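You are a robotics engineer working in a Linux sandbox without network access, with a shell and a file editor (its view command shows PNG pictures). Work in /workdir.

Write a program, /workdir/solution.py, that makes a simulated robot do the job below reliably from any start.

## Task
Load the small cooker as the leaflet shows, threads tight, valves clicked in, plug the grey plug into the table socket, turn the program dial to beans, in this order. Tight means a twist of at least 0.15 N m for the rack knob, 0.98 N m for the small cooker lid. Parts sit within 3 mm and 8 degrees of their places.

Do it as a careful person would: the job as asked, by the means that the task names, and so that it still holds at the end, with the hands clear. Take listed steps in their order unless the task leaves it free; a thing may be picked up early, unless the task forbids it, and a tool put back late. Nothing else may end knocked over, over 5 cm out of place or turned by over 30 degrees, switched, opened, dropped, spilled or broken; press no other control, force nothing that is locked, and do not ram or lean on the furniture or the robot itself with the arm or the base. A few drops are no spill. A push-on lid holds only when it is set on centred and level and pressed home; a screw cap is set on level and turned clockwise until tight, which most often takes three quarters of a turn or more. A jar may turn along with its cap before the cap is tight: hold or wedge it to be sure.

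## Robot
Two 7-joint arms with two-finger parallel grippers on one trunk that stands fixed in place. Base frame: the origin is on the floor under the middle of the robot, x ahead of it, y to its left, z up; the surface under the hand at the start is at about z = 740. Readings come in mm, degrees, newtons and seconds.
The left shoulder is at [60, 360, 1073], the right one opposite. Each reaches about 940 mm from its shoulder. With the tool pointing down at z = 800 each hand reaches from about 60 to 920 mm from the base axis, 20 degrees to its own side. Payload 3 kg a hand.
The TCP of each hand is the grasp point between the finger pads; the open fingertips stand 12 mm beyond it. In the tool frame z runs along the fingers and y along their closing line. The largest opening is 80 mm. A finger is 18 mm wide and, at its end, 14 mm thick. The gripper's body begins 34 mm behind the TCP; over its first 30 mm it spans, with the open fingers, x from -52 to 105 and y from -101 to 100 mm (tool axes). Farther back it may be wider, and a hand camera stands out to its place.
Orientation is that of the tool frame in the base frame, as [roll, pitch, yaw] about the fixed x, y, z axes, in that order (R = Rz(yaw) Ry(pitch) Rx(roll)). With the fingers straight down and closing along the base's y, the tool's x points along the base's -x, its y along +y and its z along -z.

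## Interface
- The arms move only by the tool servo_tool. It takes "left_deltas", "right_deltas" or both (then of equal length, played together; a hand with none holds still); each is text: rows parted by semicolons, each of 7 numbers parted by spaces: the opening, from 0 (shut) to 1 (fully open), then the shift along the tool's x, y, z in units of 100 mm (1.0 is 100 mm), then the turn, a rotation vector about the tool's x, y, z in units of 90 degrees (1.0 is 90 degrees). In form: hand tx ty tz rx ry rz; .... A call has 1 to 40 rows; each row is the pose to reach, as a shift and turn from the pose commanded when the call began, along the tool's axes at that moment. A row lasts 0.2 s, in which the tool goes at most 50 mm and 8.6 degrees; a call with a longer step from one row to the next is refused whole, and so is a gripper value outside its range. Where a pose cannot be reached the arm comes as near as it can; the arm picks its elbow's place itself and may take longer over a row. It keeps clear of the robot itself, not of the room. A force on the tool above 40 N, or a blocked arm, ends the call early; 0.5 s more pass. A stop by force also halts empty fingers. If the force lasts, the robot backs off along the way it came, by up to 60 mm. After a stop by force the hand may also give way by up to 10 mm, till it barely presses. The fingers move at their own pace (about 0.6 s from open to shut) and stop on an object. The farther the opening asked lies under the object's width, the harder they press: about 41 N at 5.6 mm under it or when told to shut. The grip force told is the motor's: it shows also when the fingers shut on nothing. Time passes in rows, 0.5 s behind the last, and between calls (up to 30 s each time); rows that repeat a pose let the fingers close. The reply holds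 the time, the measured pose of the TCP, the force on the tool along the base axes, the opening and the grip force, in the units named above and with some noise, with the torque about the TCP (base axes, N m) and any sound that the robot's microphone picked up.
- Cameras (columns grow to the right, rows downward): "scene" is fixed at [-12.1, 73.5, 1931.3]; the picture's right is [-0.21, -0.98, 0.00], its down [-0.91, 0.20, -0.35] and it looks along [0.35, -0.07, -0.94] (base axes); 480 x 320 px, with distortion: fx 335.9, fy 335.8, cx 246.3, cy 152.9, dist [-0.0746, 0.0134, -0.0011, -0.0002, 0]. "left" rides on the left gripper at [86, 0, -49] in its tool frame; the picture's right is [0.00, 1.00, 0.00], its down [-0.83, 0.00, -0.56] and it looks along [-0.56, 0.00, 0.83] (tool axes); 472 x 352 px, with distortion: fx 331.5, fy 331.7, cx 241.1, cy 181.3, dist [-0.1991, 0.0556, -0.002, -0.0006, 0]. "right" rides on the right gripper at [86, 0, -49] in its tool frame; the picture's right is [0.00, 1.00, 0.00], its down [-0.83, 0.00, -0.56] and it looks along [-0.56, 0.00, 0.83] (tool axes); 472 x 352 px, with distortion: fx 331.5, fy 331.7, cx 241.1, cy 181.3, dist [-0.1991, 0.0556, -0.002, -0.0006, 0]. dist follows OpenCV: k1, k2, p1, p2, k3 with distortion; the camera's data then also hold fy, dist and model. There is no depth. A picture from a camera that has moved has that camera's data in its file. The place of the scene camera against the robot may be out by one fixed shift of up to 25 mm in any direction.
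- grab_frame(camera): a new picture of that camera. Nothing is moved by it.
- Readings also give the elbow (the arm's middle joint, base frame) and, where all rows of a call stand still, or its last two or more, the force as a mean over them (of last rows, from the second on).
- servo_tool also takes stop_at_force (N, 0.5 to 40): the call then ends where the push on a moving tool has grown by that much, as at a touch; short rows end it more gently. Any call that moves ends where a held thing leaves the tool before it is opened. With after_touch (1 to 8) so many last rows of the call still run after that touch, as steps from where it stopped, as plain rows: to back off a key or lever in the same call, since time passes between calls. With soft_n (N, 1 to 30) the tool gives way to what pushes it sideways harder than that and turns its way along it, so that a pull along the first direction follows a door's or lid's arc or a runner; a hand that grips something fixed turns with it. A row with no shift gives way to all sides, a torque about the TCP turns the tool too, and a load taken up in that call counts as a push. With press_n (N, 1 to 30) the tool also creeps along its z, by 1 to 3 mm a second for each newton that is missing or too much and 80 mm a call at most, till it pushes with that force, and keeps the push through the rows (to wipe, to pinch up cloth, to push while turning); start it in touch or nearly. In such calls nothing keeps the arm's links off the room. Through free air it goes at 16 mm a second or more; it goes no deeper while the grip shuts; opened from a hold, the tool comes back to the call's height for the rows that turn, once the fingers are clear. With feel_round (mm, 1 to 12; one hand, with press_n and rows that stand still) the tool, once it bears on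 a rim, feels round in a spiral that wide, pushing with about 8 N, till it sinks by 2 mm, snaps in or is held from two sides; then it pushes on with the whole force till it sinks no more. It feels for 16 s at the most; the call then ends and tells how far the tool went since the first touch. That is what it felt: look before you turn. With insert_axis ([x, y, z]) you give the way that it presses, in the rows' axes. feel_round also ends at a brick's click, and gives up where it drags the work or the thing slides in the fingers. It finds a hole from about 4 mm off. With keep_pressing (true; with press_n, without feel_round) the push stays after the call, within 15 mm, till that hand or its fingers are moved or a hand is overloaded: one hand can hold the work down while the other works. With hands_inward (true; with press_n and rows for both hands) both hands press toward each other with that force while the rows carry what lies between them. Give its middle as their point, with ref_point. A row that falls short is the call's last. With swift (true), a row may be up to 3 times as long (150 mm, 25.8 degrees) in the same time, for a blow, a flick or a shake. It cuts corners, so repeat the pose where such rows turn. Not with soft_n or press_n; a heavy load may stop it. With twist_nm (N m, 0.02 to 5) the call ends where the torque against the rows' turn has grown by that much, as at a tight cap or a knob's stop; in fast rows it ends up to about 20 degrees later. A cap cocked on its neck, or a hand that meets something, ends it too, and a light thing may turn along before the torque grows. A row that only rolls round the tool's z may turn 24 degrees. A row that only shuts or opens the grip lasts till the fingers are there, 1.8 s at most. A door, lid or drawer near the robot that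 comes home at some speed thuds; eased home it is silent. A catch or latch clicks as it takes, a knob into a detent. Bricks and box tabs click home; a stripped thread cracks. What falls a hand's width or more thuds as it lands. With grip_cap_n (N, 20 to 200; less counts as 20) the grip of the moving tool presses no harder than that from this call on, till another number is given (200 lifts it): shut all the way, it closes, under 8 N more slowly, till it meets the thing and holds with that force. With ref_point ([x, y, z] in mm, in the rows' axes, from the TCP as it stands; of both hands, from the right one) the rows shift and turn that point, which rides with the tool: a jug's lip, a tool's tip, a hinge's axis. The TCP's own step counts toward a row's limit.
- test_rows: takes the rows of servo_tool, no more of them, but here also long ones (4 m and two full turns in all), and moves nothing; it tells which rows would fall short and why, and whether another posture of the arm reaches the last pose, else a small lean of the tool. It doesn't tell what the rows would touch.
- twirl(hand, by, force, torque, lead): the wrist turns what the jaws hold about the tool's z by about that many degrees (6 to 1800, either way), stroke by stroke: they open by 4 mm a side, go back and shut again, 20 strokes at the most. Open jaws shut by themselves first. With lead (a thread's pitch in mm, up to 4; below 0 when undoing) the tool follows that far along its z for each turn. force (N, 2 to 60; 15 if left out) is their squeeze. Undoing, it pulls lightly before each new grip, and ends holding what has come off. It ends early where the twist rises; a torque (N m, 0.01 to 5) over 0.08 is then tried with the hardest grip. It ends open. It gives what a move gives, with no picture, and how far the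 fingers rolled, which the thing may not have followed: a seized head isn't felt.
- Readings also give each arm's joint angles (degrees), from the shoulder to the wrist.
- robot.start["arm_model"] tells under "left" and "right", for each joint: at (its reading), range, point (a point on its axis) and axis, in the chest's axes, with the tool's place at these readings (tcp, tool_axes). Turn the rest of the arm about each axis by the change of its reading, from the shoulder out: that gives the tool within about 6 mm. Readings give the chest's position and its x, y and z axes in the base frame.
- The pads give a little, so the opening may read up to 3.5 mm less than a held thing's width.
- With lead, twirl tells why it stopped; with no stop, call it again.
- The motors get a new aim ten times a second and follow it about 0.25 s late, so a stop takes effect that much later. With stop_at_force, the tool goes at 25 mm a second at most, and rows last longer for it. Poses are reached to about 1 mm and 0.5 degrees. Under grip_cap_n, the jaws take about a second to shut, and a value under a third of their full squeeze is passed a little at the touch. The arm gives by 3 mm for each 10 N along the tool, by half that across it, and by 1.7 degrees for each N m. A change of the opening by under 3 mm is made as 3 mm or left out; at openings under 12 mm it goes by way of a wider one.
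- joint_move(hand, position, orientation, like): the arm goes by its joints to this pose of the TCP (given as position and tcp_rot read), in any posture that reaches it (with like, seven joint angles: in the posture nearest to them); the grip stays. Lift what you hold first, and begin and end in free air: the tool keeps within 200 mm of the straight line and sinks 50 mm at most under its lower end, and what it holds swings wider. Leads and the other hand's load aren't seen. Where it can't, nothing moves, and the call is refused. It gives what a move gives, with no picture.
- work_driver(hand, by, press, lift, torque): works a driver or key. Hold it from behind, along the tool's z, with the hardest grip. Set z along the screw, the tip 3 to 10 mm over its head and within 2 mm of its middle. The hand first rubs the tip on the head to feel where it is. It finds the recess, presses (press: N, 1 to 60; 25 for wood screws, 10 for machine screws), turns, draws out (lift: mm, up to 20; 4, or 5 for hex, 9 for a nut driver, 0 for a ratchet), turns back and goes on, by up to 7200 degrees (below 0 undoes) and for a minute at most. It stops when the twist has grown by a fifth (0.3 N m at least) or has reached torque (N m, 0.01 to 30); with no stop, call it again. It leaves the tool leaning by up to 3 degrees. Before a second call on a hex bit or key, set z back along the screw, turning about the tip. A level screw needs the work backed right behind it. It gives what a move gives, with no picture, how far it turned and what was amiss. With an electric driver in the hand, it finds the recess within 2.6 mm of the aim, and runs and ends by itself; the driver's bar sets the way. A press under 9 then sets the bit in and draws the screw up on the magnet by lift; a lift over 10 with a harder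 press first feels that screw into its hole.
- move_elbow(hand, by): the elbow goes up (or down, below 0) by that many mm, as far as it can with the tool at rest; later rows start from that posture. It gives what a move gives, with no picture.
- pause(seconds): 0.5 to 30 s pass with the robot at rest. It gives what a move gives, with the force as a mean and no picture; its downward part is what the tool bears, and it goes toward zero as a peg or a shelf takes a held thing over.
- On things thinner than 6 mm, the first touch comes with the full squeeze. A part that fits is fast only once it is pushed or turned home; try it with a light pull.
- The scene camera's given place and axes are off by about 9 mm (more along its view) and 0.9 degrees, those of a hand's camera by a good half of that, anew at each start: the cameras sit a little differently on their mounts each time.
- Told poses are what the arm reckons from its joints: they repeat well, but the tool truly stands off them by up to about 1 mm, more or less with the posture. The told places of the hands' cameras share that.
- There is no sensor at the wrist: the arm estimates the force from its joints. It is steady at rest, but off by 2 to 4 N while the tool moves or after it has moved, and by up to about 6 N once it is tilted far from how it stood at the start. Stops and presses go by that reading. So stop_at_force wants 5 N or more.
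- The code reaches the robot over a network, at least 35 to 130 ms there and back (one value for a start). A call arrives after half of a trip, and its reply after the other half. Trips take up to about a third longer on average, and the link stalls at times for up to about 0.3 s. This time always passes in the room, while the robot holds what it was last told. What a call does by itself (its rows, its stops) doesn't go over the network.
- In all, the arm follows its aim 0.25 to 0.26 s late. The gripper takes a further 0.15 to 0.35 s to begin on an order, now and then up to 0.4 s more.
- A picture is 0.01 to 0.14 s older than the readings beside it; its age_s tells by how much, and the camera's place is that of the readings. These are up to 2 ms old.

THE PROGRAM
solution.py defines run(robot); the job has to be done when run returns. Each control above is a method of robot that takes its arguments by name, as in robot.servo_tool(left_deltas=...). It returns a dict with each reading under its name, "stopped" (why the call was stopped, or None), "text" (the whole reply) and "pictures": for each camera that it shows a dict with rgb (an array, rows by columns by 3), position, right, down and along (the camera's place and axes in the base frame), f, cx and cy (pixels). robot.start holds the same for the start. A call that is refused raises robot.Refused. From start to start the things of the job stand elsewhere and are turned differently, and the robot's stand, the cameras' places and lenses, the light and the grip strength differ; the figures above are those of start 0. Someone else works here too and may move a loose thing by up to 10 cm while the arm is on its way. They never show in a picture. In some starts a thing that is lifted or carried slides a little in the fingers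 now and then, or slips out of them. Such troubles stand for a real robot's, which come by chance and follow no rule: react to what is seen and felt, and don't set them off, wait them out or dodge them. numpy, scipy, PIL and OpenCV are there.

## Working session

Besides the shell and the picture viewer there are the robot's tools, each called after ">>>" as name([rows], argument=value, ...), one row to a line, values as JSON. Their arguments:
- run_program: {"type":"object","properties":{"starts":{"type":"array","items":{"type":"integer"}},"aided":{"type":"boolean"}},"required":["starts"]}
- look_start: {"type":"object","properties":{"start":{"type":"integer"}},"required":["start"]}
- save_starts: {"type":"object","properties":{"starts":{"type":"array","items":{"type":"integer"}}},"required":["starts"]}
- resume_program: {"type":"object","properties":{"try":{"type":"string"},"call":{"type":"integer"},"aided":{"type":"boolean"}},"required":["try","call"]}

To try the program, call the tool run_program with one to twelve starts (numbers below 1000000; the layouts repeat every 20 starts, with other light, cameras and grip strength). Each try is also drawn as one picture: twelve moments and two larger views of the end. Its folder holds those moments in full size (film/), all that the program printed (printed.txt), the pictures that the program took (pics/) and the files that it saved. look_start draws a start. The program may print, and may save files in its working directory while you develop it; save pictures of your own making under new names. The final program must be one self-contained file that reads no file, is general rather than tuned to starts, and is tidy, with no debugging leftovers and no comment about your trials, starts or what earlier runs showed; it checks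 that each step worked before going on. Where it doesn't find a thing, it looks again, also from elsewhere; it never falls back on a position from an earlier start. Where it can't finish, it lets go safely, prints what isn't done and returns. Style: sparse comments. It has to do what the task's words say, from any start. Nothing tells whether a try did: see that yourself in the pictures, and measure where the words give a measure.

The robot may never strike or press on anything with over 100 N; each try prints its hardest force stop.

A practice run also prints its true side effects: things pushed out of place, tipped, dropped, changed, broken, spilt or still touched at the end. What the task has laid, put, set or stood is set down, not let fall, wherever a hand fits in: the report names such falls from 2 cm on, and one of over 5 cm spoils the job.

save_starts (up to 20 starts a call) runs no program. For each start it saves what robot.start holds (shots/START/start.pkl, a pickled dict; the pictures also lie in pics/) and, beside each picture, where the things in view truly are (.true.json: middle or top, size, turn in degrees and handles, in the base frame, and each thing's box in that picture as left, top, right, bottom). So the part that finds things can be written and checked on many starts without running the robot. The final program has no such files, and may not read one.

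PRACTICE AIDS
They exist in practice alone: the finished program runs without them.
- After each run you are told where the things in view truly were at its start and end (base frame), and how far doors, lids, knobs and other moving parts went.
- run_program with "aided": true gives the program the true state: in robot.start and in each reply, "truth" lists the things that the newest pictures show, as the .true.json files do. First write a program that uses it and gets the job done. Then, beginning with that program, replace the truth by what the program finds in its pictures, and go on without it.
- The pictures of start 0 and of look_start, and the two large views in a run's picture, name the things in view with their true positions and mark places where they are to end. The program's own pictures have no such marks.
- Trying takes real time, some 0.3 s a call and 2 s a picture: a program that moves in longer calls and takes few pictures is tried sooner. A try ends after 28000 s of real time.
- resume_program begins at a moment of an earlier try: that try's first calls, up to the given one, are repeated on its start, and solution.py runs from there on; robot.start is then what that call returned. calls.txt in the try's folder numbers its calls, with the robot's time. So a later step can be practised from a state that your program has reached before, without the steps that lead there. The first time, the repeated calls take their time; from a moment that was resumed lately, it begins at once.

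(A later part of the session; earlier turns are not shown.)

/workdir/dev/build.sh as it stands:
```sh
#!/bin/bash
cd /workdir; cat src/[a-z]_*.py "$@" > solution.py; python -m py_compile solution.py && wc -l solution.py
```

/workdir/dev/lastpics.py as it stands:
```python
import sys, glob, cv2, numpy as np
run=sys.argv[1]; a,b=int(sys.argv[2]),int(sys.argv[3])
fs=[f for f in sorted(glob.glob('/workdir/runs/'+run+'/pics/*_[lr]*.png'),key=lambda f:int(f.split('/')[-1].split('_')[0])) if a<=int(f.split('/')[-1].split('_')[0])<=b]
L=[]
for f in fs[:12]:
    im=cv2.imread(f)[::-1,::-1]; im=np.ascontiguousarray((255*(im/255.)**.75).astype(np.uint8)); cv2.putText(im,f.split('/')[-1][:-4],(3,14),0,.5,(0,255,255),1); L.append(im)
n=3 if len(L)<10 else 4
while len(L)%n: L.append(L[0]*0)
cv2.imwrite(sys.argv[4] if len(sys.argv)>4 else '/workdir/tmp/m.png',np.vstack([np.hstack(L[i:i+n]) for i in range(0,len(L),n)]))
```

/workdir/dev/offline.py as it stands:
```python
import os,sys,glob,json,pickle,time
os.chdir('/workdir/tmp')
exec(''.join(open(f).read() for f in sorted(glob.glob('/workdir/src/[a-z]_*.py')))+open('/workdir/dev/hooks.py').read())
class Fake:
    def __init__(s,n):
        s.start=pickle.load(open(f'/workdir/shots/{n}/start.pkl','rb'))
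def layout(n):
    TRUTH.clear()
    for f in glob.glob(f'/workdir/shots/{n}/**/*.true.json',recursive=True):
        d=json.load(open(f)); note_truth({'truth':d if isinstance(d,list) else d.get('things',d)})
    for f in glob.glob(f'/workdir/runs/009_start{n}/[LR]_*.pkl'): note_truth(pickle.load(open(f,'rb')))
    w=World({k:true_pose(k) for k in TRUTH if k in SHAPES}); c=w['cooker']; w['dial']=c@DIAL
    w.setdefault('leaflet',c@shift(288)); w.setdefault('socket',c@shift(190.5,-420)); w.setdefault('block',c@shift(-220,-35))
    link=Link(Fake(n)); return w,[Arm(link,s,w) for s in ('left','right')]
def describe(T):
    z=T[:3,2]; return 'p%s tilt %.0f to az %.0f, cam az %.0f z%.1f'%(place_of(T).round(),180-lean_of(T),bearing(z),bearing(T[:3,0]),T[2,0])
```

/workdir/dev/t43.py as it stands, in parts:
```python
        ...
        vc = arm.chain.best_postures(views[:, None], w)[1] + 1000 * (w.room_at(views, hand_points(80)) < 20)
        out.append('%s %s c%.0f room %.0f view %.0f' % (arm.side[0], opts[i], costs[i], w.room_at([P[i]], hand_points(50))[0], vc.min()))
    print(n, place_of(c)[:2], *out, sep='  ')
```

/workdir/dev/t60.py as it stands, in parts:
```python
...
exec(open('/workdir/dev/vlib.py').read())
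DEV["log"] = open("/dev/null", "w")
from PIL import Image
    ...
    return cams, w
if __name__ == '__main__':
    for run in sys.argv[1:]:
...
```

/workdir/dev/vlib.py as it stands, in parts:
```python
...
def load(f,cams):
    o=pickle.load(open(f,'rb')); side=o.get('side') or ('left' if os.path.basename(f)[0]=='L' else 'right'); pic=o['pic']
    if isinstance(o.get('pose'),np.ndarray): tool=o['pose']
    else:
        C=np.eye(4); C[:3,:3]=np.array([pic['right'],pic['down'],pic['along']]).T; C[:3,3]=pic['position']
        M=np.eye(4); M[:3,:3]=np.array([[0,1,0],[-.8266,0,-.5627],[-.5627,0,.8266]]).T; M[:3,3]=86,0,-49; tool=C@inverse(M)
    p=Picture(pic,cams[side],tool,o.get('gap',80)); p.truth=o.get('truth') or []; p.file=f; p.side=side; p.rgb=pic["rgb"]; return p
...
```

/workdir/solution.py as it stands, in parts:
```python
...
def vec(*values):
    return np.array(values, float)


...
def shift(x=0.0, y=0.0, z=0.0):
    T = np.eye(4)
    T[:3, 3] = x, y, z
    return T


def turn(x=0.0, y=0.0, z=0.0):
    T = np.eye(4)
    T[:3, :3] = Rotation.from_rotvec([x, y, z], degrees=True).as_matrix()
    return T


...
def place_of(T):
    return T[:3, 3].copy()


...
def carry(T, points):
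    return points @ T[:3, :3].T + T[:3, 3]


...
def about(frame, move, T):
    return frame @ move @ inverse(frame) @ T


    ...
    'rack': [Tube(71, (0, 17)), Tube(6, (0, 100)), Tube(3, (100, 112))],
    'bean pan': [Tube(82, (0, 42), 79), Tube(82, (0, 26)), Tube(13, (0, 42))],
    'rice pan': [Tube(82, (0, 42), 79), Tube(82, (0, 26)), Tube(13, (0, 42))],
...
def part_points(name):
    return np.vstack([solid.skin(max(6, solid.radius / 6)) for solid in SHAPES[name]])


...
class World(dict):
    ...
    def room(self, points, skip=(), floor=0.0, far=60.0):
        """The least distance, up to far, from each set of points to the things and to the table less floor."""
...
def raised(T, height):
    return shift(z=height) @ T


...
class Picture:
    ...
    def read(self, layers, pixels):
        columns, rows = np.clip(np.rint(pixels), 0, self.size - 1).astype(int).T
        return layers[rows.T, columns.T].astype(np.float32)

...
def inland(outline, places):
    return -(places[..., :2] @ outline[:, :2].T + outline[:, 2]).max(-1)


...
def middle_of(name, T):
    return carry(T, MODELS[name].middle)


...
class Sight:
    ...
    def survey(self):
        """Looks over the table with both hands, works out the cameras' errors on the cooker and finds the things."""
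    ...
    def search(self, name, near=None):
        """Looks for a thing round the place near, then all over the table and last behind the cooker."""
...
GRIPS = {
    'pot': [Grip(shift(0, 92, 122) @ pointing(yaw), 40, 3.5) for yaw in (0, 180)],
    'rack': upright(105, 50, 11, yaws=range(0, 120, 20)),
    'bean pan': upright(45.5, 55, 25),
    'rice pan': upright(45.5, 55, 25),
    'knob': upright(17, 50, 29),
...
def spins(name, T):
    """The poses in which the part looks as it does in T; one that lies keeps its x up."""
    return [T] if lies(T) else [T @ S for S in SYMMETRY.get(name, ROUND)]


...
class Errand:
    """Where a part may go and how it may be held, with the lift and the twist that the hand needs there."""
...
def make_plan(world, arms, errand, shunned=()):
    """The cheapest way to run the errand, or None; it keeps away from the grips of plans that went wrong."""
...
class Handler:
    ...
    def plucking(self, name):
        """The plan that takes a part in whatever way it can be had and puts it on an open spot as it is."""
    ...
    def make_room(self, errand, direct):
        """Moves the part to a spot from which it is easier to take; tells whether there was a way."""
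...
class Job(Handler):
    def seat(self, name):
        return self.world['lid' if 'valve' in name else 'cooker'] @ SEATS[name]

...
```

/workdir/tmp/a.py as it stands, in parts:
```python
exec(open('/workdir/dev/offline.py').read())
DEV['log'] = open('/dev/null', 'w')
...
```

```bash
cd /workdir; grep -E "ROUND|SPOON|FAIL|NO WAY|Trace|Error" runs/038_start1210/log.txt
```

```text
ROUND right 0
   SPOON True lean -2.0 [-3.7  0.4 83.9] true [-2.2  0.  85.4] 2
   SPOON True lean -0.2 [-0.2  1.2 86. ] true [ 0.5  0.8 85.4] 0
ROUND right 1
   SPOON True lean 3.9 [ 2.6  0.4 85.1] true [ 4.5 -0.2 85.4] 4
   SPOON True lean -0.5 [-1.3  0.7 85.1] true [-0.8  0.4 85.4] 0
ROUND right -1
   SPOON True lean -3.8 [-4.6  0.6 84.5] true [-3.1  0.5 85.4] 4
   SPOON True lean -0.1 [ 0.4  1.6 85.9] true [ 1.4  0.4 85.4] 0
ROUND right 1
   SPOON True lean 3.6 [ 2.5  0.7 85. ] true [ 4.5 -0.2 85.4] 3
   SPOON True lean -0.5 [-1.   0.6 85.1] true [-0.8  0.4 85.4] 0
ROUND left 1
   SPOON True lean 3.2 [ 2.9  0.6 84.6] true [ 3.6  0.3 85.4] 3
   SPOON True lean -0.2 [-0.6  1.3 85.5] true [ 0.  -0.1 85.4] 0
ROUND left -1
   SPOON True lean -3.8 [-4.1  0.7 84.5] true [-3.1  0.5 85.4] 4
   SPOON True lean -0.0 [ 0.7  1.6 86.3] true [ 1.4  0.4 85.4] 0
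ROUND left 1
   SPOON True lean 2.9 [ 2.5  0.6 84.6] true [ 3.6  0.3 85.4] 3
   SPOON True lean -0.2 [-0.7  0.9 86. ] true [ 0.  -0.1 85.4] 0
ROUND left -1
   SPOON True lean -3.9 [-4.4  0.6 84.3] true [-4.4  0.1 85.4] 4
   SPOON True lean 0.3 [ 0.5  1.5 86. ] true [ 1.4  0.4 85.4] 0
```

```bash
cd /workdir; export OMP_NUM_THREADS=1 OPENBLAS_NUM_THREADS=1; dev/build.sh; cp solution.py tmp/final_039.py; cat runs/031_start1212/printed.txt; ls runs/031_start1212/pics/*.png | tail -22 | xargs -n1 basename | tr '\n' ' '; tail -95 runs/031_start1212/calls.txt | grep -v test_rows | awk '{printf "%s:%s:%s ", $1,$2,substr($4,1,4)}'
```

```text
2200 solution.py
Trying again, as the plug does not go home.
360_right.png 364_right.png 376_right.png 379_right.png 392_right.png 400_left.png 417_left.png 429_left.png 434_right.png 438_right.png 442_right.png 463_right.png 466_right.png 473_left.png 480_right.png 484_right.png 487_right.png 499_right.png 504_right.png 512_right.png 520_right.png 528_right.png 390:877.3:serv 391:877.3:grab 393:883.8:serv 394:884.7:serv 395:884.8:grab 396:886.0:serv 397:889.0:serv 398:890.6:serv 399:892.5:serv 401:894.0:serv 402:895.0:serv 403:896.8:serv 404:898.9:serv 405:901.1:serv 406:903.3:serv 407:904.6:serv 408:905.8:serv 410:907.5:serv 411:910.9:serv 412:912.8:serv 413:913.8:serv 414:915.2:serv 415:916.5:serv 416:916.6:grab 418:920.2:serv 419:920.3:grab 421:926.3:serv 422:927.3:serv 424:931.0:serv 425:931.1:grab 427:935.1:serv 428:936.1:serv 430:939.8:serv 431:940.8:serv 432:940.8:grab 434:943.8:serv 435:944.8:serv 436:944.8:grab 438:951.1:serv 439:951.2:grab 440:952.4:serv 441:955.6:serv 442:957.2:serv 443:959.1:serv 445:960.7:serv 446:961.6:serv 447:963.4:serv 448:965.6:serv 449:968.0:serv 450:969.4:serv 451:969.4:grab 453:975.3:serv 454:976.3:serv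 455:976.3:grab 456:978.9:serv 457:980.8:serv 458:983.0:serv 459:987.0:serv 460:988.9:serv 461:990.3:serv 462:992.5:serv 463:992.5:grab 464:995.7:serv 465:997.6:serv 466:1000.0:serv 467:1004.8:serv 468:1006.8:serv 469:1008.1:serv 470:1010.3:serv 471:1010.4:grab 472:1013.2:serv 473:1015.2:serv 474:1017.4:serv 475:1020.1:serv 476:1022.1:serv 477:1023.5:serv 478:1024.5:serv 479:1024.5:grab 481:1026.7:serv 483:1029.1:serv 
```

```bash
cd /workdir; export OMP_NUM_THREADS=1 OPENBLAS_NUM_THREADS=1; python dev/lastpics.py 031_start1212 434 500
```

```text
(no output)
```

View /workdir/tmp/m.png

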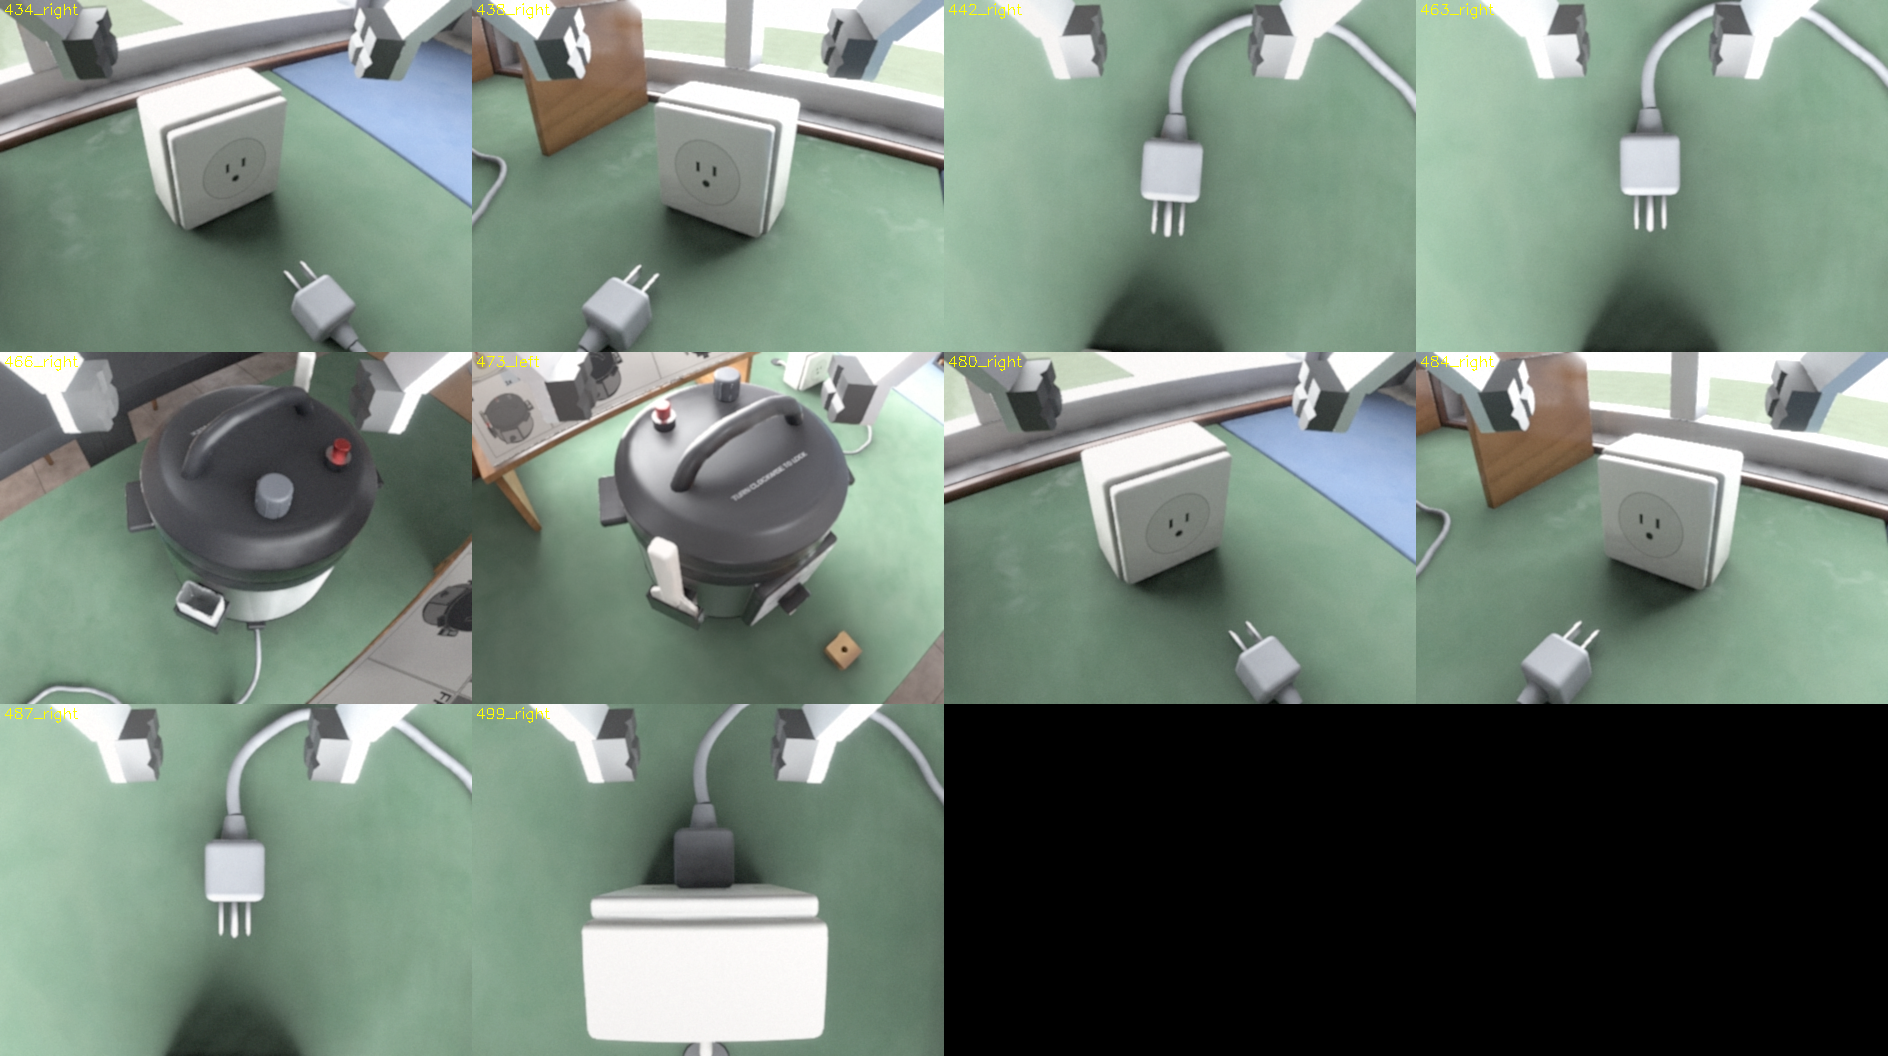

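```bash
cd /workdir; export OMP_NUM_THREADS=1 OPENBLAS_NUM_THREADS=1; cat > dev/t61.py <<'E'
"""Monte Carlo: a part is moved by 50-100 mm; is there still a way to take it?"""
exec(open('/workdir/dev/offline.py').read())
DEV['log'] = open('/dev/null', 'w'); print_ = print
import re, builtins
SV = {}
for f in sorted(glob.glob('/workdir/runs/02[5-9]_start*/survey.pkl')): SV[int(re.search(r'start(\d+)', f).group(1)) % 20] = f
ORDER = list(GRIPS)
def setup(n, name):
    job = Job(Fake(n)); w, job.sight.outline = pickle.load(open(SV[n], 'rb')); job.world.update(w)
    for k in ORDER[:ORDER.index(name)]:
        job.world[k] = job.seat(k); job.done.append(k)
    return job
class Moved(Exception): pass
def verdict(job, name):
    def move_aside(name, plan): raise Moved
    job.move_aside = move_aside
    goal = job.seat(name) if name != 'plug' else job.world['socket'] @ shift(-3, 0, 34.8)
    goal = {'pot': raised(goal, 17), 'bean pan': raised(goal, 44), 'lid': goal @ turn(z=36)}.get(name, goal)
    errand = Errand(name, spins(name, goal), GRIPS[name], {'pot': 146, 'rack': 175}.get(name, 50), 66 * (name == 'lid'))
    plan = make_plan(job.world, job.arms, errand)
    if plan: return 'direct %.0f' % plan.cost
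    try:
        job.make_room(errand, plan)
    except Moved: return 'room'
    try: job.plucking(name); return 'pluck'
    except Failed: return 'NONE'
if __name__ == '__main__':
    rng = np.random.default_rng(int(sys.argv[1])); t0 = time.time()
    while time.time() - t0 < float(sys.argv[2]):
        n = int(rng.integers(20)); name = ORDER[rng.integers(10)]; job = setup(n, name); w = job.world
        if name not in w: continue
        for _ in range(50):
            a, d = rng.uniform(0, 360), rng.uniform(50, 100); T = shift(*carry(turn(z=a), vec(d, 0, 0))) @ about(shift(*middle_of(name, w[name])), turn(z=rng.uniform(-30, 30)), w[name])
            pts = carry(T, part_points(name))
            if w.room(pts[None], [name, 'robot'], floor=100)[0] > 8 and inland(job.sight.outline, pts).min() > 5: break
        else: continue
        w[name] = T; print(n, name, (middle_of(name, T) - place_of(w['cooker']))[:2].round(), 'room %.0f' % w.room(pts[None], [name], floor=100)[0], verdict(job, name), T.round(4).tolist(), flush=True)
E
nohup nice python dev/t61.py 1 1500 > tmp/mc1.txt 2>&1 &
sleep 45; cut -c1-80 tmp/mc1.txt; cmp solution.py tmp/final_039.py
```

```text
9 lid [ -92. -332.] room 53 direct 8 [[0.8786, 0.4776, 0.0, 397.5789], [-0.4776,
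4 rice pan [-89. 503.] room 60 pluck [[0.9548, -0.2973, 0.0, 451.2139], [0.2973,
5 lid [-158. -254.] room 58 direct 4 [[0.6214, 0.7835, 0.0, 480.9754], [-0.7835,
8 lid [ -85. -261.] room 37 direct 10 [[0.7826, 0.6225, 0.0, 405.5486], [-0.6225
7 steam valve [-228.   33.] room 34 direct 6 [[0.96, 0.2801, 0.0, 361.7112], [-0
17 knob [-205.  128.] room 20 direct 8 [[0.9051, -0.4251, 0.0, 335.0824], [0.425
4 lid [-115. -366.] room 25 direct 7 [[-0.9391, 0.3436, 0.0, 425.3516], [-0.3436
17 rack [-186.  193.] room 28 direct 15 [[0.9884, -0.1522, 0.0, 354.0691], [0.15
4 drip cup [-151. -194.] room 60 direct 15 [[0.9921, 0.1256, 0.0, 389.2591], [-0
12 bean pan [100. 494.] room 60 direct 8 [[0.9801, 0.1983, 0.0, 740.4806], [-0.1
8 drip cup [-146. -213.] room 60 room [[0.9914, 0.1309, 0.0, 343.8663], [-0.1309
0 knob [-147.  -67.] room 23 room [[0.9396, -0.3423, 0.0, 342.7469], [0.3423, 0.
5 bean pan [ 49. 450.] room 60 direct 9 [[0.949, -0.3154, 0.0, 687.1598], [0.315
6 pot [ 14. 296.] room 11 direct 8 [[0.9858, -0.1682, 0.0, 553.3112], [0.1682, 0
15 rice pan [-175.  365.] room 21 pluck [[0.9903, 0.1391, 0.0, 363.096], [-0.139
17 drip cup [-275. -172.] room 60 direct 14 [[0.8261, -0.5635, 0.0, 264.8015], [
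9 drip cup [-234.   86.] room 60 direct 14 [[-0.4889, -0.8723, 0.0, 254.9099], [
11 rice pan [-78. 464.] room 60 pluck [[0.9343, -0.3565, 0.0, 462.4485], [0.3565
```

>>> run_program(starts=[1220,1221,1222,1223,1224,1225,1226,1227,1228,1229])

```text
start 1220: the program ran to its end; ended at 1192 s after 675 calls; force stops 0; side effects: none; picture: runs/039_start1220/film.png
truly, at the start (base frame, mm): small inner pot middle [577.0, 296.0, 810.0], turned -80.0 degrees; pan rack middle [324.0, 284.0, 796.0], turned -93.0 degrees; bean pan middle [578.0, 517.0, 761.0], turned -3.0 degrees; rice pan middle [304.0, 503.0, 761.0], turned -37.0 degrees; drip cup middle [307.0, 119.0, 761.0], turned -65.0 degrees; rice spoon middle [429.0, -496.0, 747.0], turned -98.0 degrees; rack knob middle [299.0, 43.0, 751.0], turned -166.0 degrees; small cooker lid middle [345.0, -289.0, 786.0], turned -54.0 degrees; steam valve middle [242.0, 111.0, 752.0], turned 151.0 degrees; grey plug middle [585.0, -394.0, 752.0], turned -90.0 degrees; table socket middle [692.0, -394.0, 787.0], turned -90.0 degrees; program dial middle [363.0, 26.0, 827.0], turned to 0.0 degrees (shut 0.0, open 210.0); leaflet middle [778.0, 26.0, 1033.0], turned -90.0 degrees; small cooker cord middle [577.0, -224.0, 748.0]
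truly, at the end (base frame, mm): drip cup middle [307.0, 119.0, 761.0], turned -65.0 degrees; rice spoon middle [429.0, -496.0, 747.0], turned -98.0 degrees; small cooker lid middle [490.0, 26.0, 972.0], turned -90.0 degrees; steam valve middle [546.0, -10.0, 986.0], turned 144.0 degrees; grey plug middle [585.0, -394.0, 752.0], turned -90.0 degrees; table socket middle [692.0, -394.0, 787.0], turned -90.0 degrees; program dial middle [363.0, 26.0, 827.0], turned to 0.0 degrees (shut 0.0, open 210.0); leaflet middle [778.0, 26.0, 1033.0], turned -90.0 degrees; small cooker middle [488.0, 24.0, 832.0], turned -90.0 degrees
truly, parts that move: program dial turns from 0 (shut) to 210 (open) degrees: 0 at the start, 0 to 0 on the way, 0 at the end
Trying again, as the float valve slipped in the hand.
Trying again, as the float valve was not found.
Trying again, as the float valve was not found.
Trying again, as the float valve was not found.
Stopped, as the float valve was not found. Not done: float valve, drip cup, spoon, plug, dial.

start 1221: the program ran to its end; ended at 1030 s after 453 calls; force stops 0; side effects: none; picture: runs/039_start1221/film.png
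truly, at the start (base frame, mm): small inner pot middle [620.0, 240.0, 810.0], turned -93.0 degrees; pan rack middle [376.0, 206.0, 796.0], turned -96.0 degrees; bean pan middle [642.0, 493.0, 761.0], turned 139.0 degrees; rice pan middle [372.0, 478.0, 761.0], turned 114.0 degrees; drip cup middle [351.0, 31.0, 761.0], turned -80.0 degrees; rice spoon middle [470.0, -537.0, 747.0], turned -58.0 degrees; rack knob middle [278.0, 325.0, 751.0], turned 29.0 degrees; small cooker lid middle [401.0, -304.0, 786.0], turned -1.0 degrees; steam valve middle [383.0, -38.0, 752.0], turned -153.0 degrees; grey plug middle [635.0, -444.0, 752.0], turned -90.0 degrees; table socket middle [742.0, -444.0, 787.0], turned -90.0 degrees; program dial middle [413.0, -24.0, 827.0], turned to 0.0 degrees (shut 0.0, open 210.0); small cooker middle [538.0, -26.0, 832.0], turned -90.0 degrees; small cooker cord middle [627.0, -274.0, 748.0]; pin block middle [320.0, -59.0, 748.0], turned -90.0 degrees; leaflet middle [828.0, -24.0, 1033.0], turned -90.0 degrees
truly, at the end (base frame, mm): small cooker lid middle [540.0, -24.0, 972.0], turned -90.0 degrees; grey plug middle [720.0, -444.0, 787.0], turned -90.0 degrees; table socket middle [742.0, -444.0, 787.0], turned -90.0 degrees; program dial middle [413.0, -24.0, 827.0], turned to 210.0 degrees (shut 0.0, open 210.0); small cooker middle [538.0, -26.0, 832.0], turned -90.0 degrees; pin block middle [320.0, -56.0, 748.0], turned -88.0 degrees
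truly, parts that move: program dial turns from 0 (shut) to 210 (open) degrees: 0 at the start, 0 to 210 on the way, 210 at the end
Trying again, as the knob slipped in the hand.

start 1222: the program ran to its end; ended at 816 s after 356 calls; force stops 0; side effects: none; picture: runs/039_start1222/film.png
truly, at the start (base frame, mm): small inner pot middle [680.0, 189.0, 810.0], turned -93.0 degrees; pan rack middle [451.0, 198.0, 796.0], turned -180.0 degrees; bean pan middle [759.0, 440.0, 761.0], turned -57.0 degrees; rice pan middle [403.0, 422.0, 761.0], turned -149.0 degrees; drip cup middle [421.0, 45.0, 761.0], turned 62.0 degrees; rice spoon middle [562.0, -590.0, 747.0], turned -96.0 degrees; rack knob middle [320.0, 111.0, 751.0], turned 96.0 degrees; small cooker lid middle [432.0, -405.0, 786.0], turned -95.0 degrees; steam valve middle [325.0, -224.0, 752.0], turned -107.0 degrees; float valve middle [413.0, -250.0, 747.0], turned 145.0 degrees; grey plug middle [685.0, -494.0, 752.0], turned -90.0 degrees; table socket middle [792.0, -494.0, 787.0], turned -90.0 degrees; program dial middle [463.0, -74.0, 827.0], turned to 0.0 degrees (shut 0.0, open 210.0); small cooker middle [588.0, -76.0, 832.0], turned -90.0 degrees; leaflet middle [878.0, -74.0, 1033.0], turned -90.0 degrees; small cooker cord middle [677.0, -324.0, 748.0]
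truly, at the end (base frame, mm): rice spoon middle [529.0, 44.0, 910.0], turned 27.0 degrees; small cooker lid middle [590.0, -74.0, 972.0], turned -90.0 degrees; grey plug middle [770.0, -494.0, 787.0], turned -90.0 degrees; table socket middle [792.0, -494.0, 787.0], turned -90.0 degrees; program dial middle [463.0, -74.0, 827.0], turned to 210.0 degrees (shut 0.0, open 210.0); small cooker middle [588.0, -76.0, 832.0], turned -90.0 degrees; pin block middle [370.0, -109.0, 748.0], turned -90.0 degrees
truly, parts that move: program dial turns from 0 (shut) to 210 (open) degrees: 0 at the start, 0 to 210 on the way, 210 at the end

start 1223: the program ran to its end; ended at 1124 s after 527 calls; force stops 0; side effects: none; picture: runs/039_start1223/film.png
truly, at the start (base frame, mm): small inner pot middle [569.0, 177.0, 810.0], turned -92.0 degrees; pan rack middle [345.0, 138.0, 796.0], turned 83.0 degrees; bean pan middle [644.0, 431.0, 761.0], turned 59.0 degrees; rice pan middle [339.0, 321.0, 761.0], turned 88.0 degrees; drip cup middle [332.0, -34.0, 761.0], turned 170.0 degrees; rice spoon middle [325.0, -646.0, 747.0], turned -96.0 degrees; rack knob middle [213.0, -151.0, 751.0], turned 106.0 degrees; small cooker lid middle [345.0, -439.0, 786.0], turned -54.0 degrees; steam valve middle [338.0, -178.0, 752.0], turned -167.0 degrees; grey plug middle [585.0, -544.0, 752.0], turned -90.0 degrees; table socket middle [692.0, -544.0, 787.0], turned -90.0 degrees; program dial middle [363.0, -124.0, 827.0], turned to 0.0 degrees (shut 0.0, open 210.0); leaflet middle [778.0, -124.0, 1033.0], turned -90.0 degrees; small cooker cord middle [577.0, -374.0, 748.0]; small cooker middle [488.0, -126.0, 832.0], turned -90.0 degrees
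truly, at the end (base frame, mm): drip cup middle [552.0, -242.0, 876.0], turned 28.0 degrees; rice spoon middle [427.0, -6.0, 910.0], turned 28.0 degrees; small cooker lid middle [490.0, -124.0, 972.0], turned -89.0 degrees; steam valve middle [546.0, -159.0, 986.0], turned 116.0 degrees; grey plug middle [670.0, -544.0, 787.0], turned -90.0 degrees; table socket middle [692.0, -544.0, 787.0], turned -90.0 degrees; program dial middle [363.0, -124.0, 827.0], turned to 210.0 degrees (shut 0.0, open 210.0); small cooker middle [488.0, -126.0, 832.0], turned -90.0 degrees
truly, parts that move: program dial turns from 0 (shut) to 210 (open) degrees: 0 at the start, 0 to 210 on the way, 210 at the end
Trying again, as the spoon slipped in the hand.
Trying again, as the left hand found no way there.

start 1224: the program ran to its end; ended at 841 s after 373 calls; force stops 0; side effects: none; picture: runs/039_start1224/film.png
truly, at the start (base frame, mm): small inner pot middle [611.0, 245.0, 810.0], turned -87.0 degrees; pan rack middle [331.0, 263.0, 796.0], turned 49.0 degrees; bean pan middle [562.0, 472.0, 761.0], turned -15.0 degrees; rice pan middle [353.0, 493.0, 761.0], turned 98.0 degrees; drip cup middle [329.0, -145.0, 761.0], turned 175.0 degrees; rice spoon middle [487.0, -541.0, 747.0], turned -65.0 degrees; rack knob middle [469.0, 238.0, 751.0], turned -168.0 degrees; small cooker lid middle [390.0, -314.0, 786.0], turned -176.0 degrees; steam valve middle [377.0, -13.0, 752.0], turned -16.0 degrees; grey plug middle [635.0, -444.0, 752.0], turned -90.0 degrees; table socket middle [742.0, -444.0, 787.0], turned -90.0 degrees; program dial middle [413.0, -24.0, 827.0], turned to 0.0 degrees (shut 0.0, open 210.0); leaflet middle [828.0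, -24.0, 1033.0], turned -90.0 degrees; small cooker cord middle [626.0, -274.0, 748.0]; small cooker middle [538.0, -26.0, 832.0], turned -90.0 degrees; pin block middle [320.0, -59.0, 748.0], turned -90.0 degrees
truly, at the end (base frame, mm): rice spoon middle [476.0, 94.0, 910.0], turned 28.0 degrees; small cooker lid middle [540.0, -24.0, 972.0], turned -90.0 degrees; steam valve middle [596.0, -60.0, 986.0], turned 113.0 degrees; grey plug middle [720.0, -444.0, 787.0], turned -90.0 degrees; table socket middle [742.0, -444.0, 787.0], turned -90.0 degrees; program dial middle [413.0, -25.0, 827.0], turned to 210.0 degrees (shut 0.0, open 210.0); small cooker middle [538.0, -26.0, 832.0], turned -90.0 degrees
truly, parts that move: program dial turns from 0 (shut) to 210 (open) degrees: 0 at the start, 0 to 210 on the way, 210 at the end

start 1225: the program ran to its end; ended at 927 s after 406 calls; force stops 0; side effects: none; picture: runs/039_start1225/film.png
truly, at the start (base frame, mm): small inner pot middle [752.0, 249.0, 810.0], turned -88.0 degrees; pan rack middle [537.0, 251.0, 796.0], turned -6.0 degrees; bean pan middle [681.0, 486.0, 761.0], turned 138.0 degrees; rice pan middle [409.0, 499.0, 761.0], turned -52.0 degrees; drip cup middle [382.0, 110.0, 761.0], turned 23.0 degrees; rice spoon middle [569.0, -526.0, 747.0], turned -82.0 degrees; rack knob middle [459.0, 124.0, 751.0], turned 70.0 degrees; small cooker lid middle [492.0, -335.0, 786.0], turned -79.0 degrees; steam valve middle [474.0, 44.0, 752.0], turned -30.0 degrees; grey plug middle [735.0, -444.0, 752.0], turned -90.0 degrees; table socket middle [842.0, -444.0, 787.0], turned -90.0 degrees; program dial middle [513.0, -24.0, 827.0], turned to 0.0 degrees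 (shut 0.0, open 210.0); small cooker middle [638.0, -26.0, 832.0], turned -90.0 degrees; leaflet middle [928.0, -24.0, 1033.0], turned -90.0 degrees; small cooker cord middle [727.0, -274.0, 748.0]; pin block middle [420.0, -59.0, 748.0], turned -90.0 degrees
truly, at the end (base frame, mm): rice spoon middle [577.0, 93.0, 910.0], turned 28.0 degrees; small cooker lid middle [640.0, -23.0, 972.0], turned -90.0 degrees; steam valve middle [696.0, -59.0, 986.0], turned 164.0 degrees; grey plug middle [820.0, -444.0, 787.0], turned -90.0 degrees; table socket middle [842.0, -444.0, 787.0], turned -90.0 degrees; program dial middle [513.0, -23.0, 827.0], turned to 210.0 degrees (shut 0.0, open 210.0); small cooker middle [638.0, -25.0, 832.0], turned -90.0 degrees; pin block middle [420.0, -59.0, 748.0], turned -90.0 degrees
truly, parts that move: program dial turns from 0 (shut) to 210 (open) degrees: 0 at the start, 0 to 210 on the way, 210 at the end
Trying again, as the float valve is not in its place.

start 1226: the program ran to its end; ended at 1068 s after 490 calls; force stops 0; side effects: none; picture: runs/039_start1226/film.png
truly, at the start (base frame, mm): small inner pot middle [603.0, 246.0, 810.0], turned -90.0 degrees; pan rack middle [377.0, 213.0, 796.0], turned -4.0 degrees; bean pan middle [582.0, 457.0, 761.0], turned 175.0 degrees; rice pan middle [372.0, 460.0, 761.0], turned -108.0 degrees; drip cup middle [379.0, -167.0, 761.0], turned 123.0 degrees; rice spoon middle [476.0, -558.0, 747.0], turned -103.0 degrees; rack knob middle [360.0, 23.0, 751.0], turned 33.0 degrees; small cooker lid middle [391.0, -345.0, 786.0], turned 91.0 degrees; steam valve middle [299.0, 101.0, 752.0], turned 109.0 degrees; float valve middle [389.0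, -49.0, 747.0], turned 168.0 degrees; grey plug middle [635.0, -444.0, 752.0], turned -90.0 degrees; table socket middle [742.0, -444.0, 787.0], turned -90.0 degrees; program dial middle [413.0, -24.0, 827.0], turned to 0.0 degrees (shut 0.0, open 210.0); leaflet middle [828.0, -24.0, 1033.0], turned -90.0 degrees; small cooker middle [538.0, -26.0, 832.0], turned -90.0 degrees; small cooker cord middle [627.0, -274.0, 748.0]
truly, at the end (base frame, mm): rice spoon middle [476.0, 94.0, 910.0], turned 28.0 degrees; small cooker lid middle [540.0, -24.0, 972.0], turned -89.0 degrees; grey plug middle [720.0, -444.0, 787.0], turned -90.0 degrees; table socket middle [742.0, -444.0, 787.0], turned -90.0 degrees; program dial middle [413.0, -24.0, 827.0], turned to 210.0 degrees (shut 0.0, open 210.0); small cooker middle [538.0, -26.0, 832.0], turned -90.0 degrees; pin block middle [320.0, -59.0, 748.0], turned -90.0 degrees
truly, parts that move: program dial turns from 0 (shut) to 210 (open) degrees: 0 at the start, 0 to 210 on the way, 210 at the end
Trying again, as the rack slipped in the hand.

start 1227: the program ran to its end; ended at 851 s after 365 calls; force stops 0; side effects: none; picture: runs/039_start1227/film.png
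truly, at the start (base frame, mm): small inner pot middle [698.0, 252.0, 810.0], turned -94.0 degrees; pan rack middle [493.0, 270.0, 796.0], turned -81.0 degrees; bean pan middle [625.0, 500.0, 761.0], turned -16.0 degrees; rice pan middle [427.0, 470.0, 761.0], turned -90.0 degrees; drip cup middle [428.0, -15.0, 761.0], turned 1.0 degrees; rice spoon middle [448.0, -548.0, 747.0], turned -79.0 degrees; rack knob middle [362.0, 114.0, 751.0], turned -123.0 degrees; small cooker lid middle [445.0, -339.0, 786.0], turned -54.0 degrees; steam valve middle [317.0, 35.0, 752.0], turned 22.0 degrees; float valve middle [356.0, 302.0, 747.0], turned -90.0 degrees; grey plug middle [685.0, -444.0, 752.0], turned -90.0 degrees; table socket middle [792.0, -444.0, 787.0], turned -90.0 degrees; program dial middle [463.0, -24.0, 827.0], turned to 0.0 degrees (shut 0.0, open 210.0); leaflet middle [878.0, -24.0, 1033.0], turned -90.0 degrees; small cooker cord middle [677.0, -274.0, 748.0]; small cooker middle [588.0, -26.0, 832.0], turned -90.0 degrees
truly, at the end (base frame, mm): rice spoon middle [527.0, 94.0, 910.0], turned 28.0 degrees; small cooker lid middle [590.0, -24.0, 972.0], turned -90.0 degrees; steam valve middle [646.0, -60.0, 986.0], turned 21.0 degrees; grey plug middle [769.0, -444.0, 787.0], turned -90.0 degrees; table socket middle [792.0, -444.0, 787.0], turned -90.0 degrees; program dial middle [463.0, -24.0, 827.0], turned to 210.0 degrees (shut 0.0, open 210.0); small cooker middle [588.0, -26.0, 832.0], turned -90.0 degrees; pin block middle [370.0, -59.0, 748.0], turned -90.0 degrees
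truly, parts that move: program dial turns from 0 (shut) to 210 (open) degrees: 0 at the start, 0 to 210 on the way, 210 at the end

start 1228: the program ran to its end; ended at 945 s after 418 calls; force stops 0; side effects: none; picture: runs/039_start1228/film.png
truly, at the start (base frame, mm): small inner pot middle [562.0, 262.0, 810.0], turned -103.0 degrees; pan rack middle [319.0, 231.0, 796.0], turned 44.0 degrees; bean pan middle [668.0, 526.0, 761.0], turned -170.0 degrees; rice pan middle [282.0, 495.0, 761.0], turned 46.0 degrees; drip cup middle [311.0, -144.0, 761.0], turned -166.0 degrees; rice spoon middle [369.0, -559.0, 747.0], turned -105.0 degrees; rack knob middle [328.0, -71.0, 751.0], turned -46.0 degrees; small cooker lid middle [345.0, -339.0, 786.0], turned -54.0 degrees; steam valve middle [244.0, 22.0, 752.0], turned -157.0 degrees; grey plug middle [585.0, -444.0, 752.0], turned -90.0 degrees; table socket middle [692.0, -444.0, 787.0], turned -90.0 degrees; program dial middle [363.0, -24.0, 827.0], turned to 0.0 degrees (shut 0.0, open 210.0); small cooker cord middle [577.0, -274.0, 748.0]; leaflet middle [778.0, -24.0, 1033.0], turned -90.0 degrees; small cooker middle [488.0, -26.0, 832.0], turned -90.0 degrees
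truly, at the end (base frame, mm): drip cup middle [553.0, -141.0, 876.0], turned -152.0 degrees; rice spoon middle [426.0, 93.0, 910.0], turned 29.0 degrees; small cooker lid middle [490.0, -24.0, 972.0], turned -90.0 degrees; steam valve middle [546.0, -60.0, 986.0], turned -146.0 degrees; grey plug middle [670.0, -444.0, 787.0], turned -90.0 degrees; table socket middle [692.0, -444.0, 787.0], turned -90.0 degrees; program dial middle [363.0, -25.0, 827.0], turned to 210.0 degrees (shut 0.0, open 210.0); small cooker middle [488.0, -26.0, 832.0], turned -90.0 degrees
truly, parts that move: program dial turns from 0 (shut) to 210 (open) degrees: 0 at the start, 0 to 210 on the way, 210 at the end

start 1229: the program ran to its end; ended at 960 s after 456 calls; force stops 0; side effects: none; picture: runs/039_start1229/film.png
truly, at the start (base frame, mm): small inner pot middle [576.0, 211.0, 810.0], turned 0.0 degrees; pan rack middle [299.0, 191.0, 796.0], turned 1.0 degrees; bean pan middle [718.0, 423.0, 761.0], turned 86.0 degrees; rice pan middle [328.0, 419.0, 761.0], turned 46.0 degrees; drip cup middle [266.0, 79.0, 761.0], turned -57.0 degrees; rice spoon middle [335.0, -598.0, 747.0], turned -91.0 degrees; rack knob middle [324.0, 71.0, 751.0], turned -78.0 degrees; small cooker lid middle [345.0, -389.0, 786.0], turned -54.0 degrees; steam valve middle [334.0, -87.0, 752.0], turned 53.0 degrees; grey plug middle [585.0, -494.0, 752.0], turned -90.0 degrees; table socket middle [691.0, -494.0, 787.0], turned -90.0 degrees; program dial middle [363.0, -74.0, 827.0], turned to 0.0 degrees (shut 0.0, open 210.0); leaflet middle [778.0, -74.0, 1033.0], turned -90.0 degrees; small cooker middle [488.0, -76.0, 832.0], turned -90.0 degrees; small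 cooker cord middle [576.0, -324.0, 748.0]
truly, at the end (base frame, mm): drip cup middle [553.0, -190.0, 876.0], turned 28.0 degrees; rice spoon middle [426.0, 42.0, 910.0], turned 28.0 degrees; small cooker lid middle [490.0, -74.0, 972.0], turned -89.0 degrees; steam valve middle [546.0, -110.0, 986.0], turned -72.0 degrees; grey plug middle [670.0, -494.0, 787.0], turned -90.0 degrees; table socket middle [691.0, -494.0, 787.0], turned -90.0 degrees; program dial middle [363.0, -74.0, 827.0], turned to 210.0 degrees (shut 0.0, open 210.0); small cooker middle [488.0, -76.0, 832.0], turned -90.0 degrees; pin block middle [270.0, -109.0, 748.0], turned -90.0 degrees
truly, parts that move: program dial turns from 0 (shut) to 210 (open) degrees: 0 at the start, 0 to 210 on the way, 210 at the end
Trying again, as the bean pan slipped in the hand.
Trying again, as the lid slipped in the hand.
```

```bash
cd /workdir; export OMP_NUM_THREADS=1 OPENBLAS_NUM_THREADS=1; ls runs/039_start1220/pics/*.png | xargs -n1 basename | sort -n | sed 's/.png//' | tr '\n' ' '; echo; cut -d' ' -f2- tmp/mc1.txt | sed 's/\[\[.*//' | awk '{n=$1; if ($2!~/^\[/) n=$1" "$2; v=($0~/NONE/)?"NONE":($0~/pluck/)?"pluck":($0~/direct/)?"direct":"room"; c[n" "v]++} END{for(k in c) print k, c[k]}' | sort; grep NONE tmp/mc1.txt | sed 's/\[\[.*//'
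```

```text
000_left 000_right 000_scene 006_left 009_left 013_left 016_left 022_right 025_right 029_right 033_right 037_right 040_right 044_right 052_left 055_left 059_left 065_left 084_left 093_left 099_right 116_right 123_left 139_left 143_left 156_left 159_left 174_left 177_left 192_left 195_left 231_left 234_left 237_left 257_left 262_right 270_left 276_right 290_right 296_left 311_right 316_left 319_left 322_left 325_left 329_left 332_left 335_left 341_right 344_right 347_right 350_right 356_left 359_left 363_left 366_left 372_right 375_right 380_left 383_left 389_right 393_right 400_left 403_left 406_left 412_right 420_left 424_left 428_left 432_left 435_left 438_left 441_left 447_right 450_right 453_right 457_right 463_left 466_left 469_left 472_left 478_right 481_right 488_left 491_left 497_right 500_right 506_left 509_left 512_left 520_right 529_left 533_left 539_left 542_left 545_left 549_left 552_left 558_right 561_right 566_right 569_right 575_left 578_left 581_left 584_left 591_right 594_right 600_left 604_left 610_right 613_right 619_left 622_left 625_left 632_right 637_left 641_left 644_left 647_left 650_left 653_left 656_left 661_right 664_right 667_right 670_right 676_left 679_left 682_left 685_left 691_right 694_right 699_left 702_left 708_right 712_right 718_left 721_left 724_left 
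bean pan direct 37
drip cup direct 27
drip cup pluck 1
drip cup room 9
float valve pluck 43
knob NONE 1
knob direct 33
knob pluck 1
knob room 4
lid direct 35
pot direct 37
rack direct 43
rice pan pluck 29
spoon direct 25
spoon pluck 2
spoon room 4
start there room 2
steam valve NONE 1
steam valve direct 33
1 steam valve [-144.   74.] room 22 NONE 
8 knob [-139.    3.] room 9 NONE 
```

View /workdir/runs/039_start1220/film.png

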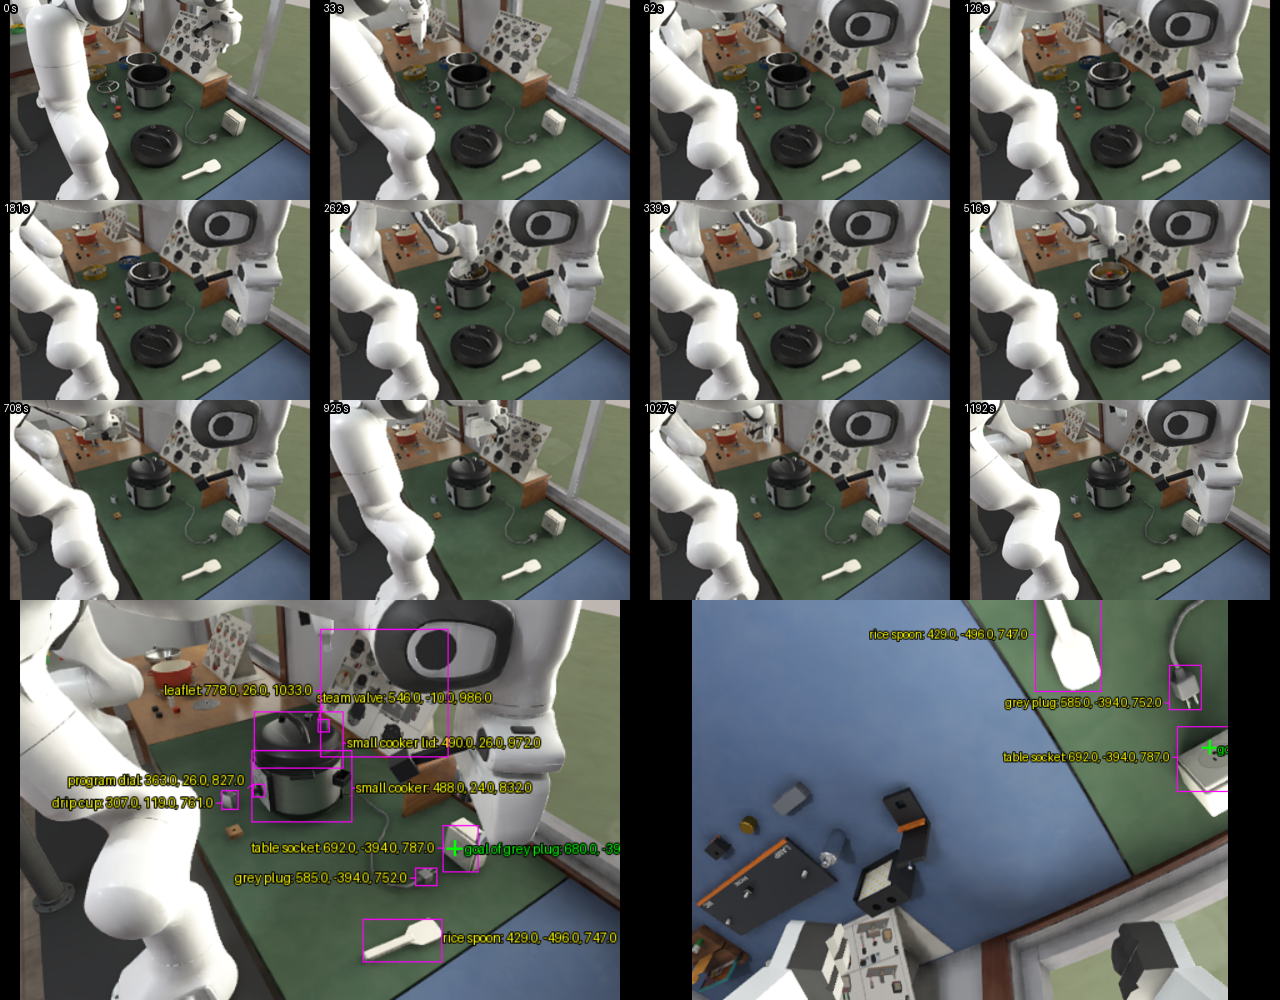

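```bash
cd /workdir; export OMP_NUM_THREADS=1 OPENBLAS_NUM_THREADS=1; python dev/lastpics.py 039_start1220 290 345; grep -n grab_frame runs/039_start1220/calls.txt | sed -n 36,44p; sed -n 255,285p runs/039_start1220/calls.txt | tr '\n' ';'
```

```text
249:249 615.1 s grab_frame
255:255 629.2 s grab_frame
269:269 651.9 s grab_frame
274:274 660.3 s grab_frame
277:277 663.0 s grab_frame
280:280 666.3 s grab_frame
283:283 670.1 s grab_frame
286:286 672.9 s grab_frame
289:289 675.6 s grab_frame
255 629.2 s grab_frame;256 630.5 s servo_tool;257 633.4 s servo_tool;258 635.0 s servo_tool;259 637.0 s servo_tool;260 637.2 s test_rows;261 639.9 s servo_tool;262 641.1 s servo_tool;263 642.9 s servo_tool;264 644.0 s servo_tool;265 644.2 s test_rows;266 647.1 s servo_tool;267 647.3 s test_rows;268 651.9 s servo_tool;269 651.9 s grab_frame;270 652.1 s test_rows;271 656.7 s servo_tool;272 656.9 s test_rows;273 660.3 s servo_tool;274 660.3 s grab_frame;275 660.8 s test_rows;276 663.0 s servo_tool;277 663.0 s grab_frame;278 663.2 s test_rows;279 666.2 s servo_tool;280 666.3 s grab_frame;281 666.9 s test_rows;282 670.0 s servo_tool;283 670.1 s grab_frame;284 670.3 s test_rows;285 672.9 s servo_tool;
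```

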